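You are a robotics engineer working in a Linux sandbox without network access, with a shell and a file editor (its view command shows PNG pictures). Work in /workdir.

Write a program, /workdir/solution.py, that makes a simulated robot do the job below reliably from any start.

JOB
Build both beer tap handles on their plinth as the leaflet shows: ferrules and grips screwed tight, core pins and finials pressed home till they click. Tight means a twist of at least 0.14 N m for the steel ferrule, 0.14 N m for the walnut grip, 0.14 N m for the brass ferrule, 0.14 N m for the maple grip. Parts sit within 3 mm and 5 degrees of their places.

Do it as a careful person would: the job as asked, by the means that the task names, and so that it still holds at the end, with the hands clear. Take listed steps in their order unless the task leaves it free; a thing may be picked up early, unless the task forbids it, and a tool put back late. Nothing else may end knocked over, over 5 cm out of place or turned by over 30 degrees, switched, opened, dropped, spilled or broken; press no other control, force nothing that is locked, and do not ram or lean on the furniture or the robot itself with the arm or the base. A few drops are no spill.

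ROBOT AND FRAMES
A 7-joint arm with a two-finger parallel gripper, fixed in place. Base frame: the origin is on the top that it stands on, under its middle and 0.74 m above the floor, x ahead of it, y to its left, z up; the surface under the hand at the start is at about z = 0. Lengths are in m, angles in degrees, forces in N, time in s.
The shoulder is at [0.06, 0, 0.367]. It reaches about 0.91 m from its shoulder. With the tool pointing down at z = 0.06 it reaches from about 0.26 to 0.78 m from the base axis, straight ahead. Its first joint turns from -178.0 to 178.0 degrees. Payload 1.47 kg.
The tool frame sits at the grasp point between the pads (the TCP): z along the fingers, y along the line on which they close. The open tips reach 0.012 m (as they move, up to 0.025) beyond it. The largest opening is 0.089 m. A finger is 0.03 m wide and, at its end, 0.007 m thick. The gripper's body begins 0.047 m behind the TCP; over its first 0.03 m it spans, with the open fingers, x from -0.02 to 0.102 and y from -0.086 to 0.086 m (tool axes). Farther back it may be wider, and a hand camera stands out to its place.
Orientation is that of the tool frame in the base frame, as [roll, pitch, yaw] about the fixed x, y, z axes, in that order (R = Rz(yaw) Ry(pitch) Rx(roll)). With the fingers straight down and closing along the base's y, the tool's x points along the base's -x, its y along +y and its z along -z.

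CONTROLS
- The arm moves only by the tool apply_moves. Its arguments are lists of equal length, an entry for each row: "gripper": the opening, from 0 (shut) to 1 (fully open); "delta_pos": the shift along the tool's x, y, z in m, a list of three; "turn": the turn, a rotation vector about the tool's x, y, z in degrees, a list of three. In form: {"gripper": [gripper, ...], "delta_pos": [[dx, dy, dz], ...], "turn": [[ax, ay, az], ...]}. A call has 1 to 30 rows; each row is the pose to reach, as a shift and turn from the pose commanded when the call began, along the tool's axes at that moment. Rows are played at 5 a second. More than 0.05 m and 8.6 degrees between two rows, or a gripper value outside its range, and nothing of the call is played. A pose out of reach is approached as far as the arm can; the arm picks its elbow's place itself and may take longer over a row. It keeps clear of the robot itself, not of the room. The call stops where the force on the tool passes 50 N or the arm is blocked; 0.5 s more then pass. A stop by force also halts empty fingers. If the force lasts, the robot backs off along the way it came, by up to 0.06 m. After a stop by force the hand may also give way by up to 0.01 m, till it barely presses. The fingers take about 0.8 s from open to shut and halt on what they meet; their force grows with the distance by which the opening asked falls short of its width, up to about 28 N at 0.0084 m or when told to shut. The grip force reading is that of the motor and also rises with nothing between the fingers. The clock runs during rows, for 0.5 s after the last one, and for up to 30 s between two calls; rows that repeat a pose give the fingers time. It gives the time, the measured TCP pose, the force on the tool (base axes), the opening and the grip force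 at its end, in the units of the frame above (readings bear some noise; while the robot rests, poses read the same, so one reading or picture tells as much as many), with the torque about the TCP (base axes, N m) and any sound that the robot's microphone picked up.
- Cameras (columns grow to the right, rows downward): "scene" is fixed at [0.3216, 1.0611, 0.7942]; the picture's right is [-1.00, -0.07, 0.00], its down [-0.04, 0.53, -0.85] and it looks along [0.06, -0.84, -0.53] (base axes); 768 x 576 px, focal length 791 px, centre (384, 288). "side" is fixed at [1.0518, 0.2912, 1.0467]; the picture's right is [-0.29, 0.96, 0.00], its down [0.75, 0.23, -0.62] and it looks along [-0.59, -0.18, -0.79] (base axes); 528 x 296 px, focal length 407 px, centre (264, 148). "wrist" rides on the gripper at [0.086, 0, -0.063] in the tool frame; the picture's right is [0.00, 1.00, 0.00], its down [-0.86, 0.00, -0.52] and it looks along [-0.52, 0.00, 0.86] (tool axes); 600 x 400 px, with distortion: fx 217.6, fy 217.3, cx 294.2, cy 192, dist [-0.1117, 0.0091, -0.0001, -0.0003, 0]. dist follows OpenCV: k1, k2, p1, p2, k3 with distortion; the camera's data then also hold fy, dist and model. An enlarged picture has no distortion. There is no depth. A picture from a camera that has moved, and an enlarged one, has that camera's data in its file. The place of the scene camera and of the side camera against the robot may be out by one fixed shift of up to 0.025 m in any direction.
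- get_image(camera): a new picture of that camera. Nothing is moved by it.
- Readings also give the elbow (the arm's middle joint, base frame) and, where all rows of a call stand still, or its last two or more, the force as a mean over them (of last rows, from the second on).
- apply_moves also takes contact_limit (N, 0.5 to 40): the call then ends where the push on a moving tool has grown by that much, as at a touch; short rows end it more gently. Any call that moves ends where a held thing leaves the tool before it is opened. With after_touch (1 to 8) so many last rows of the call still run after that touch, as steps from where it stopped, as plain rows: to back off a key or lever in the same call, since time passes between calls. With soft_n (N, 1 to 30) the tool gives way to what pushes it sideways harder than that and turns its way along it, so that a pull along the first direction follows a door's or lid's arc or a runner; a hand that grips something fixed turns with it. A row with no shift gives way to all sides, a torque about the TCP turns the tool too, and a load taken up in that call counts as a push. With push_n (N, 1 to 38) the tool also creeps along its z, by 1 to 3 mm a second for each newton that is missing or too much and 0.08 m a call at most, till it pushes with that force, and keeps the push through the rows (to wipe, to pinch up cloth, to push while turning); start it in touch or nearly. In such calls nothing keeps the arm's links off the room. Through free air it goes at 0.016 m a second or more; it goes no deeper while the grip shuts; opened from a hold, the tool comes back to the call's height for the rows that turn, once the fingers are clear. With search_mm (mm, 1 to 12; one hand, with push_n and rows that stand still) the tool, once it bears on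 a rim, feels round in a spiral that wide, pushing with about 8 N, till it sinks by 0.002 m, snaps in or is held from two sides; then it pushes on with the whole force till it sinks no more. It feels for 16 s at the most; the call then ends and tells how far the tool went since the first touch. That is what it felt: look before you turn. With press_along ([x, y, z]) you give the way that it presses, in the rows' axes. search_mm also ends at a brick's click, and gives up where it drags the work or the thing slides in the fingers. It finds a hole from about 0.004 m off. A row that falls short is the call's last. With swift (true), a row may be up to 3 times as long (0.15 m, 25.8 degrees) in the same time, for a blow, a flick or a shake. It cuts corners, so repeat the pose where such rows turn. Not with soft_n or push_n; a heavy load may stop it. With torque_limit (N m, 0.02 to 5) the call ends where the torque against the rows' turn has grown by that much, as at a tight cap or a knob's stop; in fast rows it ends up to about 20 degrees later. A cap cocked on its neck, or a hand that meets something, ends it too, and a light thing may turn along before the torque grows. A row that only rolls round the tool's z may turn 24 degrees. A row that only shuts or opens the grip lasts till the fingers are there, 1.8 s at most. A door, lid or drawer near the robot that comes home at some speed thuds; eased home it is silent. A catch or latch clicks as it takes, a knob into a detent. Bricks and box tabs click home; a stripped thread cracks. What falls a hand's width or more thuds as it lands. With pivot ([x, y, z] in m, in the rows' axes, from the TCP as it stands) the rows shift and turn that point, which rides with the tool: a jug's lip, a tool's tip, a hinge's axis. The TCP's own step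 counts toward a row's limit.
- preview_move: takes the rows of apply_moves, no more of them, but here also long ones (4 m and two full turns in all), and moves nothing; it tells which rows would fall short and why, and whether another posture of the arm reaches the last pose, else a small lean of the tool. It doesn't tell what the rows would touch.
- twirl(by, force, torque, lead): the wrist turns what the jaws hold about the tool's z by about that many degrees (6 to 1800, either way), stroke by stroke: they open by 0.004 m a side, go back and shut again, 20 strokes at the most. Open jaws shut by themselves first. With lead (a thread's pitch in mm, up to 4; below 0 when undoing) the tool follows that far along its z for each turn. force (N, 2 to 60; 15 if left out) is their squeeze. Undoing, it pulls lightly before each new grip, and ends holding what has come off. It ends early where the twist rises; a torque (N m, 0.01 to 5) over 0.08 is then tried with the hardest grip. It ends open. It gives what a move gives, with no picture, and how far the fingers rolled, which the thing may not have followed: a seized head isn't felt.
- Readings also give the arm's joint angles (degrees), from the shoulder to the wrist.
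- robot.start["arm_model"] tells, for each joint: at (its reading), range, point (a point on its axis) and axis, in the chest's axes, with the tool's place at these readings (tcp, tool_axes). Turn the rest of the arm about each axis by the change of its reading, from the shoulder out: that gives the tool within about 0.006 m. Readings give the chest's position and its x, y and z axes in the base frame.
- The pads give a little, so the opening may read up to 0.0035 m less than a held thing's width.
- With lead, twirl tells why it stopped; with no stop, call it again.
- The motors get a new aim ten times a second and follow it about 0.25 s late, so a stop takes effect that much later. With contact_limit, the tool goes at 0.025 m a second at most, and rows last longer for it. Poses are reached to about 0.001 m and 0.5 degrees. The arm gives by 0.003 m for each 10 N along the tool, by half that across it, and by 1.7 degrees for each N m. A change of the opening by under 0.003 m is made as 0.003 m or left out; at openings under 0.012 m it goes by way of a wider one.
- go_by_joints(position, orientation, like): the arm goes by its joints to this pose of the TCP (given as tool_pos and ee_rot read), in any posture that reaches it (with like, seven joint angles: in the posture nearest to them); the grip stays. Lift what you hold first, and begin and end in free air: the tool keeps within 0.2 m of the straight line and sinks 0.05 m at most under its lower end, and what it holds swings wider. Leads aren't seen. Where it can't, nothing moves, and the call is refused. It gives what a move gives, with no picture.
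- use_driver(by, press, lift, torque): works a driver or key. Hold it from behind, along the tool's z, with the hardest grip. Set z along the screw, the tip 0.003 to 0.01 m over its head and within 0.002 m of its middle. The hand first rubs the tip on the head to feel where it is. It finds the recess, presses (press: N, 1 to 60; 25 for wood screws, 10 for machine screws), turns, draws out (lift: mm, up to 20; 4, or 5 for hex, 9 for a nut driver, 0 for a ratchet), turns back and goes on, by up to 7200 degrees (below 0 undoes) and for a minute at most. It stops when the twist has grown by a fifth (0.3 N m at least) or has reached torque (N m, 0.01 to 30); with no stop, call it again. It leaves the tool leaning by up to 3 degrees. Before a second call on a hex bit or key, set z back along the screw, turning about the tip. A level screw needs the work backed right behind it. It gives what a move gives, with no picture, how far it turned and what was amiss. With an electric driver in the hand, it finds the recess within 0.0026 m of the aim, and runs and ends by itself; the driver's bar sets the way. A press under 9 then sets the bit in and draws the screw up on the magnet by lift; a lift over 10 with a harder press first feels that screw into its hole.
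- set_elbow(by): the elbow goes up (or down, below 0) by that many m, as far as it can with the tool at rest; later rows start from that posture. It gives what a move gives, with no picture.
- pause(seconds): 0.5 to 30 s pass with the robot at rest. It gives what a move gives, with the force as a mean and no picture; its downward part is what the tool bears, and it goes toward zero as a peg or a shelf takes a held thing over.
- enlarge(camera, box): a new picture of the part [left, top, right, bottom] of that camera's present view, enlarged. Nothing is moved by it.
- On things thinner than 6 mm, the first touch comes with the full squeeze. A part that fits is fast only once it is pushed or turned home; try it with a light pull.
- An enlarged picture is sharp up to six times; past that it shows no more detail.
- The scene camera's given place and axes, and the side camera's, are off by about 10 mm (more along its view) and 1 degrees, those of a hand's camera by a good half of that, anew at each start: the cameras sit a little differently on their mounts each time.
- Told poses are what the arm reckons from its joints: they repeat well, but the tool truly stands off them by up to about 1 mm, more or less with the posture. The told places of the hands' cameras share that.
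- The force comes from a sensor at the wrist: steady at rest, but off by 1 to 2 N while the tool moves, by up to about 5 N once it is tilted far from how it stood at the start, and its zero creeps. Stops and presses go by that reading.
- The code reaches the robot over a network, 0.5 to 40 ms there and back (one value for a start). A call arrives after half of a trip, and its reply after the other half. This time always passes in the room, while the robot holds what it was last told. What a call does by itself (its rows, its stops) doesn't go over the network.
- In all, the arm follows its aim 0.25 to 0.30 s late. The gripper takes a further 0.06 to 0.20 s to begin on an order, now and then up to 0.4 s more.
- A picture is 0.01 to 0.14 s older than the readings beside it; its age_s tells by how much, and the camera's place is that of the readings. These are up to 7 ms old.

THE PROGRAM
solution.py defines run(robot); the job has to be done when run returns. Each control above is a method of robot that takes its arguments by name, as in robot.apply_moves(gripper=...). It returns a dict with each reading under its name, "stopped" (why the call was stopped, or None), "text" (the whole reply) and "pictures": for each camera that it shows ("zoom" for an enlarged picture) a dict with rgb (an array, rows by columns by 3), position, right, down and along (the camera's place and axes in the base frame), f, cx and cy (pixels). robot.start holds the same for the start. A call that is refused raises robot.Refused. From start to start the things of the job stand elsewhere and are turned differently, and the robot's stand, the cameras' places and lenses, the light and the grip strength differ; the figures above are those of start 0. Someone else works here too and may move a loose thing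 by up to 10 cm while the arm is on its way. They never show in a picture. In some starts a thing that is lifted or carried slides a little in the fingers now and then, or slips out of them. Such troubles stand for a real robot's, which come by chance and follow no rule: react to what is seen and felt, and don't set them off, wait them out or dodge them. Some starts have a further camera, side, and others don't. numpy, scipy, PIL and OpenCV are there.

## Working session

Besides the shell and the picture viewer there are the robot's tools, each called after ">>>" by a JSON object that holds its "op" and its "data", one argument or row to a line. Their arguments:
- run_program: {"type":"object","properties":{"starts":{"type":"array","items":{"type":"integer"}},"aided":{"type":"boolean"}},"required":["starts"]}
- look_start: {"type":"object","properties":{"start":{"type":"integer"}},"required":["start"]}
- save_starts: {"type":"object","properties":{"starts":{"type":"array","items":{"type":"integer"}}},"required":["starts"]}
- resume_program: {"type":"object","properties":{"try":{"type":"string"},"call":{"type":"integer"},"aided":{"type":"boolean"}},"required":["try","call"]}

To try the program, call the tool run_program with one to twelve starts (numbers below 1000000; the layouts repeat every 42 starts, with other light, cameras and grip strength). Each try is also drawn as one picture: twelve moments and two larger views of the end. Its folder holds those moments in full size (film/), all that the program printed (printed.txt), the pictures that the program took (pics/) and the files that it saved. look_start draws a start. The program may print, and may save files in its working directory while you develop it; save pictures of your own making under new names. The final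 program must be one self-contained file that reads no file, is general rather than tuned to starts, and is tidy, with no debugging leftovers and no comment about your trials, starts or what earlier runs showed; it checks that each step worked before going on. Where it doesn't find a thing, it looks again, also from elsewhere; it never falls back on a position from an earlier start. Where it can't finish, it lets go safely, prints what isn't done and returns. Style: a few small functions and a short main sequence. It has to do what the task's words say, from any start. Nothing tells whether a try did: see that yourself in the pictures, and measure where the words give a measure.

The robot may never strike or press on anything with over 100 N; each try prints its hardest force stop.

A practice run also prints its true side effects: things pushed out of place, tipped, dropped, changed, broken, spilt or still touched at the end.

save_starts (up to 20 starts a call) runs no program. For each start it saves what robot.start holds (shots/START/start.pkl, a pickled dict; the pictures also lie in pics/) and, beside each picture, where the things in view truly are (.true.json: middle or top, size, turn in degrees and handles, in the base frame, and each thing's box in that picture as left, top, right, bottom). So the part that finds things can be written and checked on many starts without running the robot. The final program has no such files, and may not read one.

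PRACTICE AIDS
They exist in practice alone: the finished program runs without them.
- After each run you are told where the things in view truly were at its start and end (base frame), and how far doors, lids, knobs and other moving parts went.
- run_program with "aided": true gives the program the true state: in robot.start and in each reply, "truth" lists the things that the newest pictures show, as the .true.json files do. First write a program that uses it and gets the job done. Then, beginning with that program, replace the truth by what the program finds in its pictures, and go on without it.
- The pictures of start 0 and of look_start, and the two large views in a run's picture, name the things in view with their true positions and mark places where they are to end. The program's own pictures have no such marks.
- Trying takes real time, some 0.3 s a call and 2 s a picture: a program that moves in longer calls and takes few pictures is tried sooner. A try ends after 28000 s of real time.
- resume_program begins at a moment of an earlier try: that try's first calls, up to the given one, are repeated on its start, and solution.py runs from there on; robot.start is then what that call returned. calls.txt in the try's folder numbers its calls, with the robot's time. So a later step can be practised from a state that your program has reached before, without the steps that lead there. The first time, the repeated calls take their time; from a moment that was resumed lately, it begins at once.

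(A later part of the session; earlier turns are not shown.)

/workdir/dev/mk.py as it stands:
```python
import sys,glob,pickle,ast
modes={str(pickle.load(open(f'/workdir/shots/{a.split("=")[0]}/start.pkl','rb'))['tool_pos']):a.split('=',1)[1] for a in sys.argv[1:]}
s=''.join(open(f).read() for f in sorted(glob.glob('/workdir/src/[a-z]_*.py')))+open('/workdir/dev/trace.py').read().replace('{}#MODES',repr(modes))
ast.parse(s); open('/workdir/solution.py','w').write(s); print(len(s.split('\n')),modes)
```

```bash
cd /workdir && cat src/a_head.py src/e_arm.py src/f_room.py src/g_travel.py
```

```text
"""Builds the two beer tap handles on their plinth, in the order of the leaflet.

Things are found by fitting the outlines of their known shapes to pictures of the hand camera. A part that lies is
stood up on a free spot first, so that every part is fitted with the fingers pointing down its axis.
"""
import collections
import contextlib
import copy
import functools
import heapq
import itertools

import cv2
import numpy as np
from numpy.linalg import norm
from scipy import ndimage, optimize
from scipy.spatial import cKDTree
from scipy.spatial.transform import Rotation

MM = 0.001
X, Y, Z = np.eye(3)


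# ---------------------------------------------------------------- geometry

def unit(v):
    return v / np.maximum(norm(v, axis=-1, keepdims=True), 1e-12)


def turn(axis, degrees):
    return Rotation.from_rotvec(np.multiply.outer(np.radians(degrees), axis)).as_matrix()


def heading(v):
    return np.degrees(np.arctan2(v[1], v[0]))


def level(degrees):
    return turn(Z, degrees) @ X


def angle(a, b):
    return np.degrees(np.arccos(np.clip(np.sum(unit(a) * unit(b), axis=-1), -1, 1)))


def segment_distance(points, start, end):
    share = np.clip((points - start) @ (end - start) / max(norm(end - start) ** 2, 1e-9), 0, 1)
    return norm(points - start - share[:, None] * (end - start), axis=1)


def frame_along(axis):
    """A rotation whose z is the given axis."""
    side = unit(np.cross(Y if abs(axis[1]) < 0.9 else X, axis))
    return np.column_stack([side, np.cross(axis, side), axis])


def grid(*ranges):
    return np.stack(np.meshgrid(*ranges, indexing="ij"), -1).reshape(-1, len(ranges))


def span(reach, step):
    return np.arange(-round(reach / step), round(reach / step) + 1) * step


# ---------------------------------------------------------------- the arm

SHOULDER = np.array([0.06, 0, 0.367])
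OPEN = 0.0888
CAMERA = np.array([0.086, 0, -0.063])
LINKS = np.array([[0, 0, 0], [0, 0, 0], [0.0525, 0, 0.293], [-0.0775, 0, 0.3425], [0, 0, 0], [-0.076, 0, 0.2468], [0, 0, 0]])
ROLLS = np.arange(-168, 169, 2.0)
UNROLLED = turn(Z, 180 - ROLLS)


def down(yaw, tilt=0):
    """Fingers down with the camera side toward yaw; a positive tilt raises that side."""
    return turn(Z, yaw) @ np.diag([1.0, -1, -1]) @ turn(Y, tilt)


def polar(place):
    return heading(place - SHOULDER), norm((place - SHOULDER)[:2])


def from_polar(bearing, radius, height):
    return SHOULDER * [1, 1, 0] + radius * level(bearing) + height * Z


def rotation_vector(rotation):
    return Rotation.from_matrix(rotation).as_rotvec(degrees=True)


def lean_and_roll(place, rotation):
    """A tool orientation as a lean of the fingers and a roll of the wrist, seen from the arm's bearing."""
    own = turn(Z, -polar(place)[0]) @ rotation
    lean = unit(np.cross(-Z, own[:, 2])) * angle(-Z, own[:, 2])
    return lean, heading(Rotation.from_rotvec(-lean, degrees=True).apply(own[:, 0]))


def skeleton(joints):
    """The elbow, the wrist joint and the tool's pose in this posture."""
    places, rotation = [SHOULDER], np.eye(3)
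    for axis, degrees, link in zip(itertools.cycle((Z, Y)), joints, LINKS):
        rotation = rotation @ turn(axis, degrees)
        places.append(places[-1] + rotation @ link)
    return places[3], places[4], (places[-1], rotation @ turn(Z, 180))


def tool_pose(joints):
    return skeleton(joints)[2]


def posture_after(joints, pose):
    """The posture that the arm comes to as it goes by rows to a pose nearby."""
    def miss(change):
        place, rotation = tool_pose(joints + change)
        return np.r_[(place - pose[0]) / MM, 5 * rotation_vector(rotation.T @ pose[1]), 0.05 * change]

    return joints + optimize.least_squares(miss, 0 * joints, method="lm", xtol=1e-3).x


def posture(place, rotation, twisted=0):
    """Joint angles for a pose, or None: the elbow on top, the wrist off the bench, the forearm's twist near twisted."""
    hands = rotation @ UNROLLED
    wrist = place - hands @ LINKS[5] - SHOULDER
    upper, fore = (complex(link[2], link[0]) for link in LINKS[2:4])
    reach, bearing = wrist[:, 2] + 1j * norm(wrist[:, :2], axis=1), heading(wrist.T)
    cosine = (abs(reach) ** 2 - abs(upper) ** 2 - abs(fore) ** 2) / abs(2 * upper * fore)
    elbow = np.arccos(np.clip(cosine, -1, 1)) + np.angle(upper / fore)
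    shoulder, elbow = np.degrees([np.angle(reach / (upper + fore * np.exp(1j * elbow))), elbow])
    rest = (turn(Z, bearing) @ turn(Y, shoulder + elbow)).transpose(0, 2, 1) @ hands
    twist, bend = np.degrees(np.arctan2([-rest[:, 0, 1], -rest[:, 2, 0]], [rest[:, 1, 1], rest[:, 2, 2]]))
    misfit = abs(rest[:, 2, 1])
    fine = (misfit < 0.05) & (cosine < 0.96) & (elbow < 186) & (abs(twist) < 165) & (bend > -78)
    fine &= (wrist[:, 2] + SHOULDER[2] > 0.11) & (bearing < 110)
    if fine.any():
        costs = misfit + ((twist - twisted) / 400) ** 2 + 10 * ~fine
        return np.array([bearing, shoulder, 0 * ROLLS, elbow, twist, bend, ROLLS])[:, costs.argmin()]


def at_mast(joints, margin=0.09):
    """Whether the elbow, a drum across the arm's plane, leans back against the mast of the robot's stand."""
    elbow, wrist, _ = skeleton(joints)
    ends = elbow + np.outer([-0.06, 0.045], unit(np.cross(elbow - SHOULDER, wrist - elbow)))
    return joints[1] < 0 and segment_distance(MAST[None, :2], *ends[:, :2])[0] < margin


def past_the_mast(joints):
    """The posture with the elbow swung aside, if need be."""
    pose, swivel = tool_pose(joints), np.array([5, 0, -6, 0, -4, 0, 3]) * np.sign(joints[0] + 58.5)
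    for _ in range(10):
        if at_mast(joints):
            joints = posture_after(joints + swivel, pose)
    return joints


def line(start, goal, step=0.04):
    """Poses along the straight way from start to goal."""
    twist = rotation_vector(start[1].T @ goal[1])
    count = int(max(norm(goal[0] - start[0]) / step, norm(twist) / 8)) + 1
    return [(start[0] + share * (goal[0] - start[0]), start[1] @ turn(unit(twist), share * norm(twist)))
            for share in np.arange(1, count + 1) / count]


def alike(a, b, apart=0.06, degrees=20):
    return norm(a[0] - b[0]) < apart and norm(rotation_vector(a[1].T @ b[1])) < degrees


def sweep(start, goal):
    """The postures that are passed as the joints turn evenly from one to the other."""
    return np.linspace(start, goal, int(norm((goal - start) * [2, 2, 1, 2, 1, 1, 0.5]) / 8) + 2)


def camera_frame(point, place, rotation):
    return ((point - place) @ rotation - CAMERA) @ turn(Y, -31.1) @ turn(Z, 90)


class Trouble(Exception):
    """A step did not go as it should."""


class Declined(Trouble):
    """The robot did not take a call, and nothing has moved."""


class Arm:
    def __init__(self, robot):
        self.robot, self.state = robot, robot.start
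        self.opening, self.clicks, self.came_from = min(self.width, OPEN), 0, self.place
        self.lens, self.mount = robot.start["pictures"]["wrist"], np.zeros(6)

    @property
    def place(self):
        return np.array(self.state["tool_pos"])

    @property
    def rotation(self):
        return Rotation.from_euler("xyz", self.state["ee_rot"], degrees=True).as_matrix()

    @property
    def pose(self):
        return self.place, self.rotation

    @property
    def width(self):
        return self.state["grip_width"]

    @property
    def joints(self):
        return np.array(self.state["joint angles"])

    @property
    def slipped(self):
        return "left the tool" in str(self.state["stopped"])

    def call(self, control, **arguments):
        try:
            self.came_from, self.state = self.place, getattr(self.robot, control)(**arguments)
        except self.robot.Refused as refusal:
            raise Declined(str(refusal)) from refusal
        self.clicks += any(sound in str(self.state.get("heard")) for sound in ("snap", "click"))
        if any(word in str(self.state["stopped"]) for word in ("passed its limit", "blocked")):
            raise Trouble("the arm met something")
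        if self.slipped:
            raise Trouble("it slipped")
        return self.state

    def rows(self, poses):
        place, rotation = self.pose
        return {"gripper": [float(np.clip(self.opening / OPEN, 0, 1))] * len(poses),
                "delta_pos": [((p - place) @ rotation).tolist() for p, _ in poses],
                "turn": [rotation_vector(rotation.T @ r).tolist() for _, r in poses]}

    def follow(self, poses, **options):
        """Play the poses in calls of a length and a total turn that the robot takes; ends at a stop or short of a pose."""
        for first in range(0, len(poses), 20):
            batch = poses[first:first + 20]
            if self.call("apply_moves", **self.rows(batch), **options)["stopped"] or not alike(self.pose, batch[-1], 0.008, 4):
                break
        return self.state

    def can_follow(self, poses):
        """Whether the robot foresees no row falling short; a preview takes few rows, but long ones."""
        stride = len(poses) // 30 + 1
        with contextlib.suppress(self.robot.Refused):
            return not self.robot.preview_move(**self.rows(poses[::-stride][::-1])).get("would fall short")

    def move(self, place, rotation=None, step=0.04, **options):
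        return self.follow(line(self.pose, (place, self.rotation if rotation is None else rotation), step), **options)

    def swing(self, pose, joints, halvings=3):
        """Go to the pose by the joints; where the robot declines that, by rows along the same way, or by halves."""
        angles = Rotation.from_matrix(pose[1]).as_euler("xyz", degrees=True)
        try:
            self.call("go_by_joints", position=pose[0].tolist(), orientation=angles.tolist(), like=joints.tolist())
        except Declined:
            corners = [self.pose, *map(tool_pose, sweep(self.joints, joints)[1:-1]), pose]
            poses = [pose for pair in itertools.pairwise(corners) for pose in line(*pair)]
            middle = (self.joints + joints) / 2
            if abs(joints - self.joints)[2] < 45 and self.can_follow(poses):
                self.follow(poses)
            elif halvings and self.swing(tool_pose(middle), middle, halvings - 1):
                self.swing(pose, joints, halvings - 1)
        return norm(self.place - pose[0]) < 0.01

    def grip(self, opening):
        self.opening = opening
        return self.follow([self.pose])

    def picture(self, point, half):
        """An enlarged picture of the hand camera that reaches half (m) above and below the point."""
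        lens, local = self.lens, camera_frame(point, *self.pose)
        flat = np.clip(local[:2] / max(local[2], 0.01), -1.6, 1.6)
        pixel = [lens["cx"], lens["cy"]] + lens["f"] * flat * np.polyval([*lens["dist"][1::-1], 1], flat @ flat)
        reach = np.clip(lens["f"] * half / norm(local), 34, 190) * np.array([1.5, 1])
        pixel = np.clip(pixel, reach, lens["rgb"].shape[1::-1] - reach)
        box = np.r_[pixel - reach, pixel + reach].tolist()
        return View(self.robot.enlarge(camera="wrist", box=box)["pictures"]["zoom"], self.mount)


# ---------------------------------------------------------------- keeping clear

def tip_reach(width):
    """How far the fingertips stand beyond the TCP at this opening."""
    return np.sqrt(0.055 ** 2 - (0.0355 - (OPEN - width) / 2) ** 2) - 0.030


def hand_boxes(opening, width):
    """One half (y > 0) of the hand, over its stroke from opening to width and drawn out backward along its way in.

    Each row holds a low corner, a high corner and the room that this piece needs besides.
    """
    inner, outer, tips = width / 2, opening / 2, tip_reach(width)
    return np.array([(-0.015, inner, -0.3, 0.015, outer + 0.007, tips, 0),
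                     (-0.015, inner, -0.3, 0.015, outer + 0.014, tips - 0.011, 0),
                     (-0.016, inner, -0.3, 0.016, outer + 0.028, tips - 0.036, 0.002),
                     (-0.020, 0, -0.3, 0.020, max(outer + 0.042, 0.055), -0.035, 0.002),
                     (0, 0, -0.3, 0.104, 0.027, -0.047, 0.004),
                     (-0.040, 0, -0.3, 0.040, 0.055, -0.075, 0.003),
                     (-0.062, 0, -0.3, 0.050, 0.025, -0.088, 0.003),
                     (-0.050, 0, -0.3, 0.050, 0.050, -0.130, 0.006)])


def box_corners(boxes):
    return np.concatenate([grid(box[[0, 3]], [-box[4], box[4]], box[[2, 5]]) for box in boxes])


def wrist_of(place, rotation):
    """The middle of the wrist; its joint lies 0.076 m off the tool's axis, to any side."""
    return place - 0.246 * rotation[:, 2]


def stretch(place, rotation):
    """How far the wrist joint is from the shoulder."""
    local = (wrist_of(place, rotation) - SHOULDER) @ rotation
    return np.hypot(norm(local[:2]) - 0.076, local[2])


def within_reach(place, rotation, least=0.135):
    return least < stretch(place, rotation) < 0.635 and polar(wrist_of(place, rotation))[1] > 0.055 + least


class Room:
    """What the hand has to keep clear of: the things, the bench and the walls behind and beside the plinth."""

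    def __init__(self, things):
        self.plinth = next((thing for thing in things if thing.shape is PLINTH), None)
        self.points = np.concatenate([thing.at(thing.shape.surface) for thing in things])
        self.sparse = self.points[self.points[:, 2] > 0.015][::4]

    def wall_gap(self, points):
        if self.plinth is None:
            return 1.0
        return np.min([0.53, 0.33] - ((points - self.plinth.place) @ self.plinth.rotation)[:, :2])

    def arm_gap(self, joints):
        elbow, wrist, _ = skeleton(joints)
        forearm = segment_distance(self.sparse, wrist, wrist + 0.65 * (elbow - wrist))
        return min(forearm.min(), self.wall_gap(wrist[None])) - 0.07

    def gap(self, place, rotation, boxes, enough=0.03):
        """The least distance between the hand at this pose and anything in the room, up to enough."""
        corners = place + box_corners(boxes) @ rotation.T
        near = np.all((self.points > corners.min(0) - enough) & (self.points < corners.max(0) + enough), axis=1)
        local = (self.points[near] - place) @ rotation
        local[:, 1] = abs(local[:, 1])
        outside = np.maximum(np.maximum(boxes[:, None, :3] - local, local - boxes[:, None, 3:6]), 0)
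        gaps = np.sqrt(np.einsum("bnk,bnk->bn", outside, outside).min(axis=1, initial=1))
        heights = corners[:, 2].reshape(len(boxes), -1).min(axis=1)
        gaps = np.minimum(gaps, heights + 0.002 * (heights > MM)) - boxes[:, 6]
        return min(gaps.min(), self.wall_gap(corners), enough)

    def passes(self, postures, boxes, wanted):
        return all(min(self.gap(*tool_pose(joints), boxes), self.arm_gap(joints)) > wanted for joints in postures)

    def hides(self, point, eye, radius):
        above = self.sparse[self.sparse[:, 2] > point[2] + 0.04]
        return bool((segment_distance(above, point, eye) < radius).any())


# ---------------------------------------------------------------- getting about

class Job:
    """The arm, and where everything was last seen."""

    def __init__(self, robot):
        self.arm = Arm(robot)
        self.things = {"stand": Thing("stand", STAND, np.zeros(3), np.eye(3))}
        self.studs, self.grey, self.first_detail = {}, np.zeros(3), None
        self.held, self.chance = None, np.random.default_rng(0)
        self.left_at, self.foot_at, self.missed, self.guesses, self.surveys = {}, -Z, [], [], 0
        self.fastened, self.mounted = set(), []

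    def room(self, *without):
        return Room([thing for name, thing in self.things.items() if name not in without])

    def boxes(self):
        """The hand as it is now, with a box round what it holds."""
        if self.held is None:
            return hand_boxes(self.arm.opening, self.arm.opening)
        load = self.held.at(self.held.shape.surface)
        box = [load[:, 0].min(), 0, load[:, 2].min(), *abs(load[:, :2]).max(0), load[:, 2].max(), 0]
        return np.vstack([hand_boxes(self.arm.width, self.arm.width), box])


# A route's first pose is in free air; the others are to be reached from there.
Route = collections.namedtuple("Route", "cost poses choice", defaults=[None])
Way = collections.namedtuple("Way", "up posture swings down")


def by_cost(routes, surcharge):
    """The routes from the cheapest on; the surcharge, slow to work out, is asked for no more of them than need be."""
    waiting = []
    for i, route in enumerate(sorted(routes, key=lambda route: route.cost)):
        while waiting and waiting[0][0] <= route.cost:
            yield heapq.heappop(waiting)[2]
        cost = route.cost + surcharge(route)
        if cost < np.inf:
            heapq.heappush(waiting, (cost, i, route._replace(cost=cost)))
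    yield from (route for _, _, route in sorted(waiting))


def crowding(room, poses, boxes, wanted):
    """The surcharge for poses that have less room than wanted or fold the arm tight; infinite where they cannot be had."""
    gap, fold = wanted, 172
    for pose in sorted(poses, key=lambda pose: pose[0][2]):
        gap = min(gap, room.gap(*pose, boxes, wanted) if within_reach(*pose, 0.11) else 0)
        if gap < MM or (joints := posture(*pose)) is None or room.arm_gap(joints) < 0.01:
            return np.inf
        fold = max(fold, joints[3])
    return 2.5 * (1 - gap / wanted) ** 2 + ((fold - 172) / 7) ** 2 + 2 * any(not within_reach(*pose) for pose in poses)


def raised(pose, height):
    """The pose lifted to at least this height, and drawn to where the arm reaches it with ease."""
    (bearing, radius), height = polar(pose[0]), max(height, pose[0][2])
    radii = sorted(np.r_[radius, np.arange(0.2, 0.8, 0.02)], key=lambda other: abs(other - radius))
    places = (from_polar(bearing, other, height) for other in radii if other >= 0.2)
    return next((place for place in places if within_reach(place, pose[1])), pose[0]), pose[1]


def drawn_in(joints, height, twisted):
    """Postures that lead from this one to a high one near the robot, turning away from the mast first."""
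    bearing = polar(tool_pose(joints)[0])[0]
    away = max(bearing - MAST_SIDE, 0)
    near = posture(from_polar(bearing - away, 0.33, max(height, 0.3)), down(bearing - away), twisted)
    return [joints - [away, 0, 0, 0, 0, 0, 0]] * int(away > 5) + [near]


def way_to(job, poses, rise=True):
    """Rows up, swings across and rows down to the first pose: as low as the things allow, and nearer in if need be."""
    room, boxes, arm = job.room(), job.boxes(), job.arm
    twisted = posture(*min(poses, key=lambda pose: pose[0][2]))[4]
    for wanted, detour, height in itertools.product((0.028, 0.012, 0.002), (False, True), np.arange(0.08, 0.46, 0.03)):
        first, last = raised(arm.pose, height) if rise else arm.pose, raised(poses[0], height)
        goal, downward = posture(*last, twisted), line(last, poses[0])
        if goal is None or not room.passes([goal], boxes, wanted):
            continue
        start = posture_after(arm.joints, first)
        between = drawn_in(start, height, twisted) + drawn_in(goal, height, twisted)[::-1] if detour else []
        postures = [past_the_mast(joints) for joints in between + [goal]]
        passed = np.concatenate([sweep(*leg) for leg in itertools.pairwise([start] + postures)])
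        if ((detour or not any(at_mast(joints, 0.085) for joints in passed)) and room.passes(passed, boxes, wanted)
                and all(room.gap(*pose, boxes) > 0 for pose in downward)):
            return Way(line(arm.pose, first), start, zip([*map(tool_pose, between), last], postures), downward)


def go_to(job, poses):
    """Go to the first of the poses if the arm can reach all of them; returns whether it did."""
    arm = job.arm
    if any(posture(*pose) is None for pose in poses):
        return False
    way = way_to(job, poses)
    if not way and abs(arm.joints[2]) > 40:
        arm.move(*raised(arm.pose, 0.35))
        arm.call("set_elbow", by=0.3)
        way = way_to(job, poses)
    if way and not alike(arm.pose, way.up[-1], 2 * MM):
        arm.follow(way.up)
        if abs(arm.joints - way.posture).max() > 20:  # In rows the arm picks its elbow's place itself.
            way = way_to(job, poses, rise=False)
    if not way or not all(arm.swing(*swing) for swing in way.swings):
        return False
    if len(poses) > 1 and not arm.can_follow(way.down + poses[1:]):
        return False
    if not alike(arm.pose, poses[0], 2 * MM):
        arm.follow(way.down)
    return alike(arm.pose, poses[0], 0.004)


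def enter(job, routes):
    """Go to the beginning of the first route that the arm can follow, and return that route."""
    tried = []
    for route in routes:
        if not any(alike(route.poses[0], pose) for pose in tried):
            if go_to(job, route.poses):
                return route
            tried.append(route.poses[0])
            if len(tried) > 12:
                break
    raise Trouble("no way to get the hand there")


def view_poses(point, height, lean):
    """Tool poses, all round a point, from which the hand camera sees it clear of the fingers."""
    for direction in range(0, 360, 20):
        bearing, radius = polar(point + (height - point[2]) * np.tan(np.radians(lean)) * level(direction))
        eye = from_polar(bearing, np.clip(radius, 0.345, 0.76), height)
        wanted = np.degrees(np.arctan2((point - eye) @ level(bearing), height - point[2])) + 15
        for tilt in np.arange(np.clip(wanted, -5, 35), -6, -5):
            place, rotation = eye - down(bearing, tilt) @ CAMERA, down(bearing, tilt)
            if polar(wrist_of(place, rotation))[1] > 0.26:
                across, downward, depth = camera_frame(point, place, rotation)
                if -0.7 < downward / depth < 0.08 and abs(across / depth) < 1 and within_reach(place, rotation):
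                    yield place, rotation
                break


def look(job, point, half, count=2, height=0.38, lean=25):
    """Pictures of a point from several sides, as far apart as can be."""
    room, views, sights = job.room(), [], []
    poses = [pose for pose in view_poses(point, height, lean) if (joints := posture(*pose)) is not None
             and not at_mast(joints) and room.passes([joints], job.boxes(), 0.029)]
    eyes = [place + rotation @ CAMERA for place, rotation in poses]
    hidden = [room.hides(point, eye, min(half / 2, 0.03)) for eye in eyes]
    left = list(range(len(poses)))
    while left and len(views) < count:
        best = max(left, key=lambda i: min([angle(eyes[i] - point, sight) for sight in sights] + [2 * lean])
                   - 25 * norm(poses[i][0] - job.arm.place) - 40 * hidden[i])
        left.remove(best)
        if go_to(job, [poses[best]]):
            views.append(job.arm.picture(point, half))
            sights.append(eyes[best] - point)
    if not views:
        raise Trouble("no place to look from")
    return views
```

```bash
cd /workdir && python3 dev/mk.py && cat src/h_find.py src/i_parts.py src/j_stock.py
```

```text
1801 {}


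# ---------------------------------------------------------------- finding the plinth, racks and leaflet

def best_poses(shape, views, rotations, places, blur, count=1, apart=0.05):
    """The best matches of a search that lie apart from each other, as (rotation, place)."""
    scores = search(shape, views, rotations, places, blur)
    best, found = scores.max(0), []
    for _ in range(count):
        j = best.argmax()
        rotation = rotations[scores[:, j].argmax()]
        found.append((rotation, places[j] + shape.rest(rotation) * Z))
        best[norm(places - places[j], axis=1) < apart] = -1
    return found


def fixture(name, shape, views, rotations, places, count=1):
    """The best fit of a thing that stands flat on the bench."""
    things = [Thing(name, shape, place, rotation, ON_BENCH)
              for rotation, place in best_poses(shape, views, rotations, places, 6 * MM, count)]
    for thing in things:
        fit([thing], views, [10, 10, 7, 7, 5, 5, 3, 3])
    return max(things, key=lambda thing: thing.score)


def plinth_and_mount(rough, views, depth):
    """Fit both, supposing at first that the camera sits this much farther along its view than it is told."""
    plinth = Thing("plinth", PLINTH, rough.place, rough.rotation, ON_BENCH)
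    views[0].mount[:] = [0, 0, 0, 0, 0, depth]
    fit([plinth], views, [4, 4, 3, 3, 2, 2, 1.5, 1.5], calibrate=True, astray=0.024)
    return plinth, views[0].mount.copy()


def find_plinth(job):
    """Find the plinth from high up, then measure it, and the hand camera's mount with it, from close by."""
    arm, scene = job.arm, job.arm.robot.start["pictures"]["scene"]
    aim = polar(scene["position"] - np.array(scene["along"]) * scene["position"][2] / scene["along"][2])[0]
    arm.opening = OPEN
    arm.move(*raised(arm.pose, 0.4))
    for bearing in aim + np.array([0, 15, -15]):
        go_to(job, [(from_polar(bearing, 0.37, 0.50), down(bearing, 9))])
        middle = from_polar(bearing, 0.34, 0)
        overview = [arm.picture(middle + side * level(bearing + 90), 0.3) for side in (-0.15, 0.15)]
        places = middle + grid(span(0.24, 0.007), span(0.33, 0.007), [0]) @ turn(Z, bearing).T
        plinth = fixture("plinth", PLINTH, overview, turn(Z, np.arange(0, 180, 5)), places, 5)
        views = look(job, plinth.place, 0.12, 3, 0.42)
        plinth, arm.mount[:] = max((plinth_and_mount(plinth, views, depth) for depth in span(0.02, 0.01)),
                                   key=lambda pair: pair[0].score)
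        if plinth.score > 0.4:
            if (plinth.place - SHOULDER) @ plinth.rotation[:, 1] < 0:
                plinth.rotation = plinth.rotation @ turn(Z, 180)
            job.things["plinth"] = plinth
            return overview, views
        arm.mount[:] = 0
    raise Trouble("the plinth was not found")


def find_fixtures(job, views):
    plinth = job.things["plinth"]
    places = grid(span(0.11, 0.008), span(0.11, 0.008), [0])
    turns = turn(Z, span(40, 4)) @ plinth.rotation
    for name, side in (("steel rack", -1), ("brass rack", 1)):
        job.things[name] = fixture(name, RACK, views, turns, plinth.at(places + [side * 0.24, 0, 0]), 3)
    leaflet = fixture("leaflet", LEAFLET, views, turns @ turn(X, -30), plinth.at(places + [0, 0.18, 0.005]), 3)
    job.things["leaflet"] = leaflet
    job.things["leaflet foot"] = Thing("leaflet foot", LEAFLET_FOOT, leaflet.place * [1, 1, 0], leaflet.rotation @ turn(X, 30))


def calibrate(job, views):
    """Close pictures of the plinth with the wrist rolled far to each side fix the camera's mount."""
    plinth = job.things["plinth"]
    bearing, radius = polar(plinth.place)
    for roll in (-110, 0, 110):
        poses = [(from_polar(bearing, max(radius, 0.24), height), down(bearing + roll)) for height in (0.17, 0.22, 0.3, 0.36)]
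        enter(job, [Route(0, [pose]) for pose in poses if job.room().gap(*pose, job.boxes()) > 0.029])
        views = views + [job.arm.picture(plinth.place + 0.02 * Z, 0.11)]
    fit([plinth], views, [4, 4, 3, 3, 2, 2] + [1.5] * 6 + [1] * 4, calibrate=True, astray=0.012)


def tell_studs(job, views):
    """The brass stud is the one whose disc has less blue in it."""
    studs = job.things["plinth"].at(np.outer([-1, 1], X) * STUD_OFFSET)
    disc = 0.011 * level(np.arange(0, 360, 20)) + 0.024 * Z
    blue = [np.median([view.read(view.tones, view.project(stud + disc))[:, 2] for view in views]) for stud in studs]
    job.studs = dict(zip(("brass", "steel"), studs[np.argsort(blue)]))


def survey_views(job, spread, lean):
    """Pictures of the whole work area, each piece of it from three sides; a wider survey takes in the bench's open end."""
    views, pieces = [], [(-0.28, -0.17), (-0.28, 0.1), (0, 0.07), (0.28, 0.1), (0.28, -0.17), (0, -0.17)]
    for u, v in pieces + [(-0.5, -0.17), (-0.5, 0.1)] * (spread > 1):
        bearing, radius = polar(job.things["plinth"].at(spread * np.array([u, v, 0])))
        with contextlib.suppress(Trouble):
            views += look(job, from_polar(bearing, np.clip(radius, 0.17, 0.8), 0.015), 0.2 * spread, 3, 0.45, lean)
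    return views


# ---------------------------------------------------------------- finding the parts

TUMBLING, STANDING = np.eye(6), np.eye(6)[3:]


def axes_round(tilts, step):
    """Rotations whose z has one of these tilts, about step degrees apart."""
    return np.array([frame_along(turn(Z, bearing) @ turn(Y, tilt) @ Z) for tilt in tilts
                     for bearing in np.linspace(0, 360, max(1, round(360 / step * np.sin(np.radians(tilt)))), False)])


def top_heights(job, points):
    """How high the bench, a rack or the plinth is at each point."""
    heights = np.zeros(len(points))
    for name, top in (("steel rack", 0.0135), ("brass rack", 0.0135), ("plinth", 0.022)):
        heights[job.things[name].covers(points * [1, 1, 0] + 0.01 * Z)] = top
    return heights


def resting_places(job, point, reach, step):
    """Places within reach of a point, at all heights at which a part may rest or lean there."""
    flat = grid(span(reach, step), span(reach, step), [0]) + point * [1, 1, 0]
    tops = top_heights(job, point + grid(span(reach + 0.025, 0.01), span(reach + 0.025, 0.01), [0]))
    return np.concatenate([flat + z * Z for z in np.linspace(tops.min(), tops.max(), round(np.ptp(tops) / 0.007) + 1)])


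def measured(thing, views):
    """The part fitted near its pose; a search in fine steps gets the fit off gleams and shadows."""
    fit([thing], views, [3, 3, 2, 2])
    places = thing.place - thing.shape.rest(thing.rotation) * Z + grid(*[span(0.004, 0.001)] * 2, span(0.003, 0.0015))
    thing.place = best_poses(thing.shape, views, [thing.rotation], places, 0.7 * MM)[0][1]
    fit([thing], views, [2, 2, 1.5, 1.5, 1, 1])
    return thing


def laid_flat(job, pin, views):
    """A pin that looks nearly level is taken to lie flat."""
    place = np.r_[pin.place[:2], top_heights(job, pin.place[None]) + PIN.radius]
    flat = Thing(pin.name, PIN, place, turn(Z, heading(pin.axis)) @ turn(Y, 90), ON_BENCH)
    fit([flat], views, [2, 2, 1.5, 1.5, 1, 1])
    return flat if abs(place[2] - pin.place[2]) < 0.006 else pin


def pose_from(job, name, views, point, reach, fineness=1):
    """The likeliest pose of a part that rests within reach of the point, in any attitude; upright if in doubt."""
    shape, step = PARTS[name].shape, 0.002 / fineness
    tilts = np.arange(0, 91 if shape.two_faced else 181, 22.5 / fineness)
    rotations, places = axes_round(tilts, min(15, 0.7 / shape.length) / fineness), resting_places(job, point, reach, step)
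    scores = search(shape, views, rotations, places, 0.65 * step, 50 * fineness)
    poses = [(places[j] + shape.rest(rotation) * Z, rotation) for j, rotation in zip(scores.argmax(1), rotations)]
    upright, best, things = measured(Thing(name, shape, *poses[0], STANDING), views), scores.max(1), []
    while len(things) < 6 and best.max() > 0.7 * scores.max():
        i = best.argmax()
        best[angle(rotations[:, :, 2], rotations[i, :, 2]) < 21] = -1
        things.append(measured(Thing(name, shape, *poses[i], TUMBLING), views))
    other = max(things + [upright], key=lambda thing: thing.evidence)
    if shape is PIN and abs(other.axis[2]) < 0.09:
        return laid_flat(job, other, views)
    return other if other.evidence > upright.evidence + 8 + 0.1 * abs(upright.evidence) else upright


def colour_misfit(name, tones):
    """How unlike the part these tones (lightness against the surroundings, and colour) are; 1 is about normal."""
    colour = np.array(PARTS[name].colour)
    return np.sum(((tones - colour) / np.r_[0.35, 0.06 + 0.12 * norm(colour[1:]) * np.ones(2)]) ** 2, axis=-1)


def tones_round(view, point, radius):
    return view.read(view.tones, view.project(point) + level(np.arange(0, 360, 20))[:, :2] * radius / view.pixel_size(point))


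def end_contrast(view, pin):
    """How much the tones change across the less distinct end of the pin."""
    tones = np.array([tones_round(view, pin.at(along * Z), 0.003) for along in (-0.057, -0.042, 0.042, 0.057)])
    return norm(tones[1::2] - tones[::2], axis=2).mean(1).min()


def merit(job, thing, views):
    """How well both outline and colour fit.

    A standing pin has its foot hidden and mirrors the wood in all but its top. Any straight edge is like a lying pin,
    except that it has no ends.
    """
    spot, allowance, tones = thing.place, 0, []
    if thing.shape is PIN and angle(thing.axis, Z) < 10:
        spot, allowance = spot + 0.047 * Z, 0.15
    elif thing.shape is PIN:
        allowance = min(np.median([end_contrast(view, thing) for view in views]), 0.25) - 0.18
    for view in views:
        inner, outer = (np.median(tones_round(view, spot, radius), axis=0)
                        for radius in (min(0.008, thing.shape.radius / 2 + 0.001), 0.03))
        tones.append(inner - job.grey - [outer[0], 0, 0])
    return thing.score + allowance - 0.03 * colour_misfit(thing.name, np.median(tones, axis=0))


def at_leaflet(job, points):
    """Which points are over the leaflet's foot or the lip along its front."""
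    foot = job.things["leaflet foot"]
    return foot.covers(points * [1, 1, 0] + foot.rotation @ [0, 0.003, MM])


def open_ground(job, points):
    """Which points are on the bench and not taken up by the studs, the leaflet, the robot or a known part."""
    flat = points * [1, 1, 0]
    x, y, _ = ((flat - job.things["plinth"].place) @ job.things["plinth"].rotation).T
    free = (np.hypot(abs(x) - STUD_OFFSET, y) > 0.022) & (norm(flat, axis=1) > 0.11) & ~at_leaflet(job, points)
    for thing in (job.things[name] for name in PARTS if name in job.things):
        ends = thing.at(np.outer([-1, 1], Z) * max(thing.shape.length / 2 - 0.012, 0))
        free &= segment_distance(flat, *ends * [1, 1, 0]) > thing.shape.radius + 0.006
    return free


def median_of_seen(values):
    """The median over the first axis, of those values that are not nan."""
    middle = np.maximum(np.isfinite(values).sum(0, keepdims=True) - 1, 0) // 2
    return np.nan_to_num(np.take_along_axis(np.sort(values, axis=0), middle, axis=0)[0])


class Survey:
    """Maps of the bench: its tones, and how surely something small stands at each point.

    A thing has edges that run all ways, and unlike a shadow it hides a different piece of the top from each view.
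    Places with more detail than at the first survey count more, since something has come to lie there.
    """

    def __init__(self, job, views):
        steps = span(0.7, 0.004) - 0.18, span(0.36, 0.004) - 0.05
        self.job, self.views, self.sheet = job, views, [len(row) for row in steps]
        self.points = job.things["plinth"].at(grid(*steps, [0]))
        self.points[:, 2] = top_heights(job, self.points)
        seen = np.array([self.sample(view) for view in views])
        looks, count = median_of_seen(seen), np.isfinite(seen[..., 4]).sum(0)
        parallax = np.nansum(abs(seen[..., 4] - looks[:, 4]), axis=0) / (count + 0.5)
        self.tones, self.blob = looks[:, :3], looks[:, 3] * np.minimum(self.smooth(parallax) / 0.04, 1) ** 2
        detail = self.smooth(np.nansum(abs(seen[..., 4]), axis=0) / (count + 0.5))
        job.first_detail = detail if job.first_detail is None else job.first_detail
        self.blob *= 1 + np.clip((detail - 1.3 * job.first_detail) / 0.015, 0, 3)

    def smooth(self, values):
        return ndimage.gaussian_filter(values.reshape(self.sheet), 1.5).ravel()

    def sample(self, view):
        """For each point: three tones and the curved edges just above it, and the fine detail right at it."""
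        size = view.eye[2] / view.f
        fine, middling, coarse = (functools.partial(cv2.GaussianBlur, ksize=(0, 0), sigmaX=width / size)
                                  for width in (0.002, 0.008, 0.025))
        clear = view.crests * norm(view.crests, axis=2, keepdims=True)
        curved = (middling(norm(clear, axis=2)) - norm(middling(clear), axis=2)) * np.float32(MM / size)
        tones, light = fine(view.tones), view.tones[..., 0]
        detail = view.read(tones[..., 0] - middling(light), view.project(self.points))
        tones[..., 0] -= coarse(light)
        pixels = view.project(self.points + 0.016 * Z)
        values = np.column_stack([view.read(np.dstack([tones, curved]), pixels), detail])
        return np.where(view.shows(pixels, 8)[:, None], values, np.float32("nan"))

    def spots(self, name, count):
        """Places where the part may be, the likeliest first. Glare bleaches most of the light's cast out of a colour."""
        shape, found = PARTS[name].shape, []
        tilts = (0,) if shape is BALL else (0, 90) if shape in (GRIP, PIN) else (0, 45, 90)
        misfit = np.minimum(*(colour_misfit(name, self.tones - share * self.job.grey) for share in (1, 0.3)))
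        values = self.blob * open_ground(self.job, self.points) * self.smooth(np.exp(-misfit / 4))
        highest = values.max()
        while len(found) < 2 * count + 2 and values.max() > 0.1 * highest:
            peak, height = self.points[values.argmax()], values.max() / highest
            values[norm(self.points - peak, axis=1) < 0.025] = 0
            views = [view for view in self.views if view.shows(view.project(peak), 20)]
            views = sorted(views, key=lambda view: angle(view.eye - peak, Z))[:5]
            places = resting_places(self.job, peak, max(0.009, shape.length / 2 - 0.006), 0.003)
            scores = search(shape, views, axes_round(tilts, min(30, 1 / shape.length)), places, 2 * MM, 40).max(0)
            found.append((scores.max() + 0.1 * np.log(height), places[scores.argmax()] + 0.015 * Z))
        return [spot for _, spot in sorted(found, key=lambda pair: -pair[0])[:count]]


SEARCH_ORDER = ("steel pin", "brass pin", "red collar", "blue collar", "hop cone", "barrel", "walnut grip", "brass finial",
                "brass ferrule", "maple grip", "black collar", "white collar", "steel finial", "steel ferrule")
SURE, LIKELY = 0.4, 0.27
SURVEYS = (1, 20, 6, SURE), (1.3, 30, 8, LIKELY), (1.1, 14, 10, LIKELY), (1.3, 22, 12, LIKELY)


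def inspect(job, name, spot):
    """Look closely at a spot; returns the part, or the missing one of like colour, that fits best there."""
    views = look(job, spot, 0.04 + PARTS[name].shape.length / 2, 3)
    names = [other for other in PARTS if other not in job.things and colour_misfit(other, PARTS[name].colour) < 6]
    things = [pose_from(job, other, views, spot, 0.016) for other in names]
    for thing in things:
        taken = any(job.things[other].covers(thing.place) for other in PARTS if other in job.things)
        thing.merit = 0 if taken or at_leaflet(job, thing.place) else merit(job, thing, views)
    return max(things, key=lambda thing: thing.merit)


def turned_ball(job, ball):
    """Which way the ball's foot points shows only from low down."""
    return pose_from(job, ball.name, look(job, ball.place, 0.03, 5, 0.25, 38), ball.place, 0.004, 2)


def find_among(job, name, spots, enough):
    """Inspect spots till the part is surely found, or else settle for a fit that is good enough and not tried before."""
    doubtful = []
    for spot in spots:
        with contextlib.suppress(Trouble):
            thing = inspect(job, name, spot)
            if thing.merit > SURE:
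                job.things[thing.name] = thing
            thing.merit -= 0.05 * sum(norm(thing.place - place) < 0.01 for place in job.guesses)
            if thing.name == name and thing.merit > enough:
                doubtful.append(thing)
        if name in job.things:
            return
    if doubtful:
        job.things[name] = max(doubtful, key=lambda thing: thing.merit)
        job.guesses.append(job.things[name].place)


def take_stock(job, spread, lean, count, enough):
    """Survey the bench, and find every part whose place is not known."""
    views = survey_views(job, spread, lean)
    find_fixtures(job, views)
    survey = Survey(job, views)
    job.grey = np.median(survey.tones[survey.blob > 0], axis=0) * [0, 1, 1]
    for name in SEARCH_ORDER:
        if name not in job.things and PARTS[name].shape is PIN:
            racks = sorted(("steel", "brass"), key=lambda handle: handle != PARTS[name].handle)
            find_among(job, name, [job.things[rack + " rack"].at(PIN_HOLDER) for rack in racks], enough)
        if name not in job.things:
            find_among(job, name, survey.spots(name, count), enough)


def check_stock(job):
    """Look at the loose parts again: one that fell may have pushed another aside and lie in its place."""
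    for name in [name for name in PARTS if name in job.things and name not in job.mounted]:
        find_among(job, name, [job.things.pop(name).place], LIKELY)


def find(job, name):
    """Make sure that the part's place is known: look where it was left, then all over, then from elsewhere."""
    if name not in job.things and name in job.left_at:
        find_among(job, name, [job.left_at.pop(name)], LIKELY + 0.05)
    while name not in job.things and job.surveys < len(SURVEYS):
        if job.surveys == 1:
            check_stock(job)
        take_stock(job, *SURVEYS[job.surveys])
        job.surveys += 1
    if name not in job.things:
        raise Trouble("it was not found")
    job.surveys = 0
    return job.things[name]


def find_all(job):
    """Find the parts before building; one that stays hidden is looked for again when its turn comes."""
    for name in SEARCH_ORDER:
        with contextlib.suppress(Trouble):
            find(job, name)
        job.surveys = 0
```

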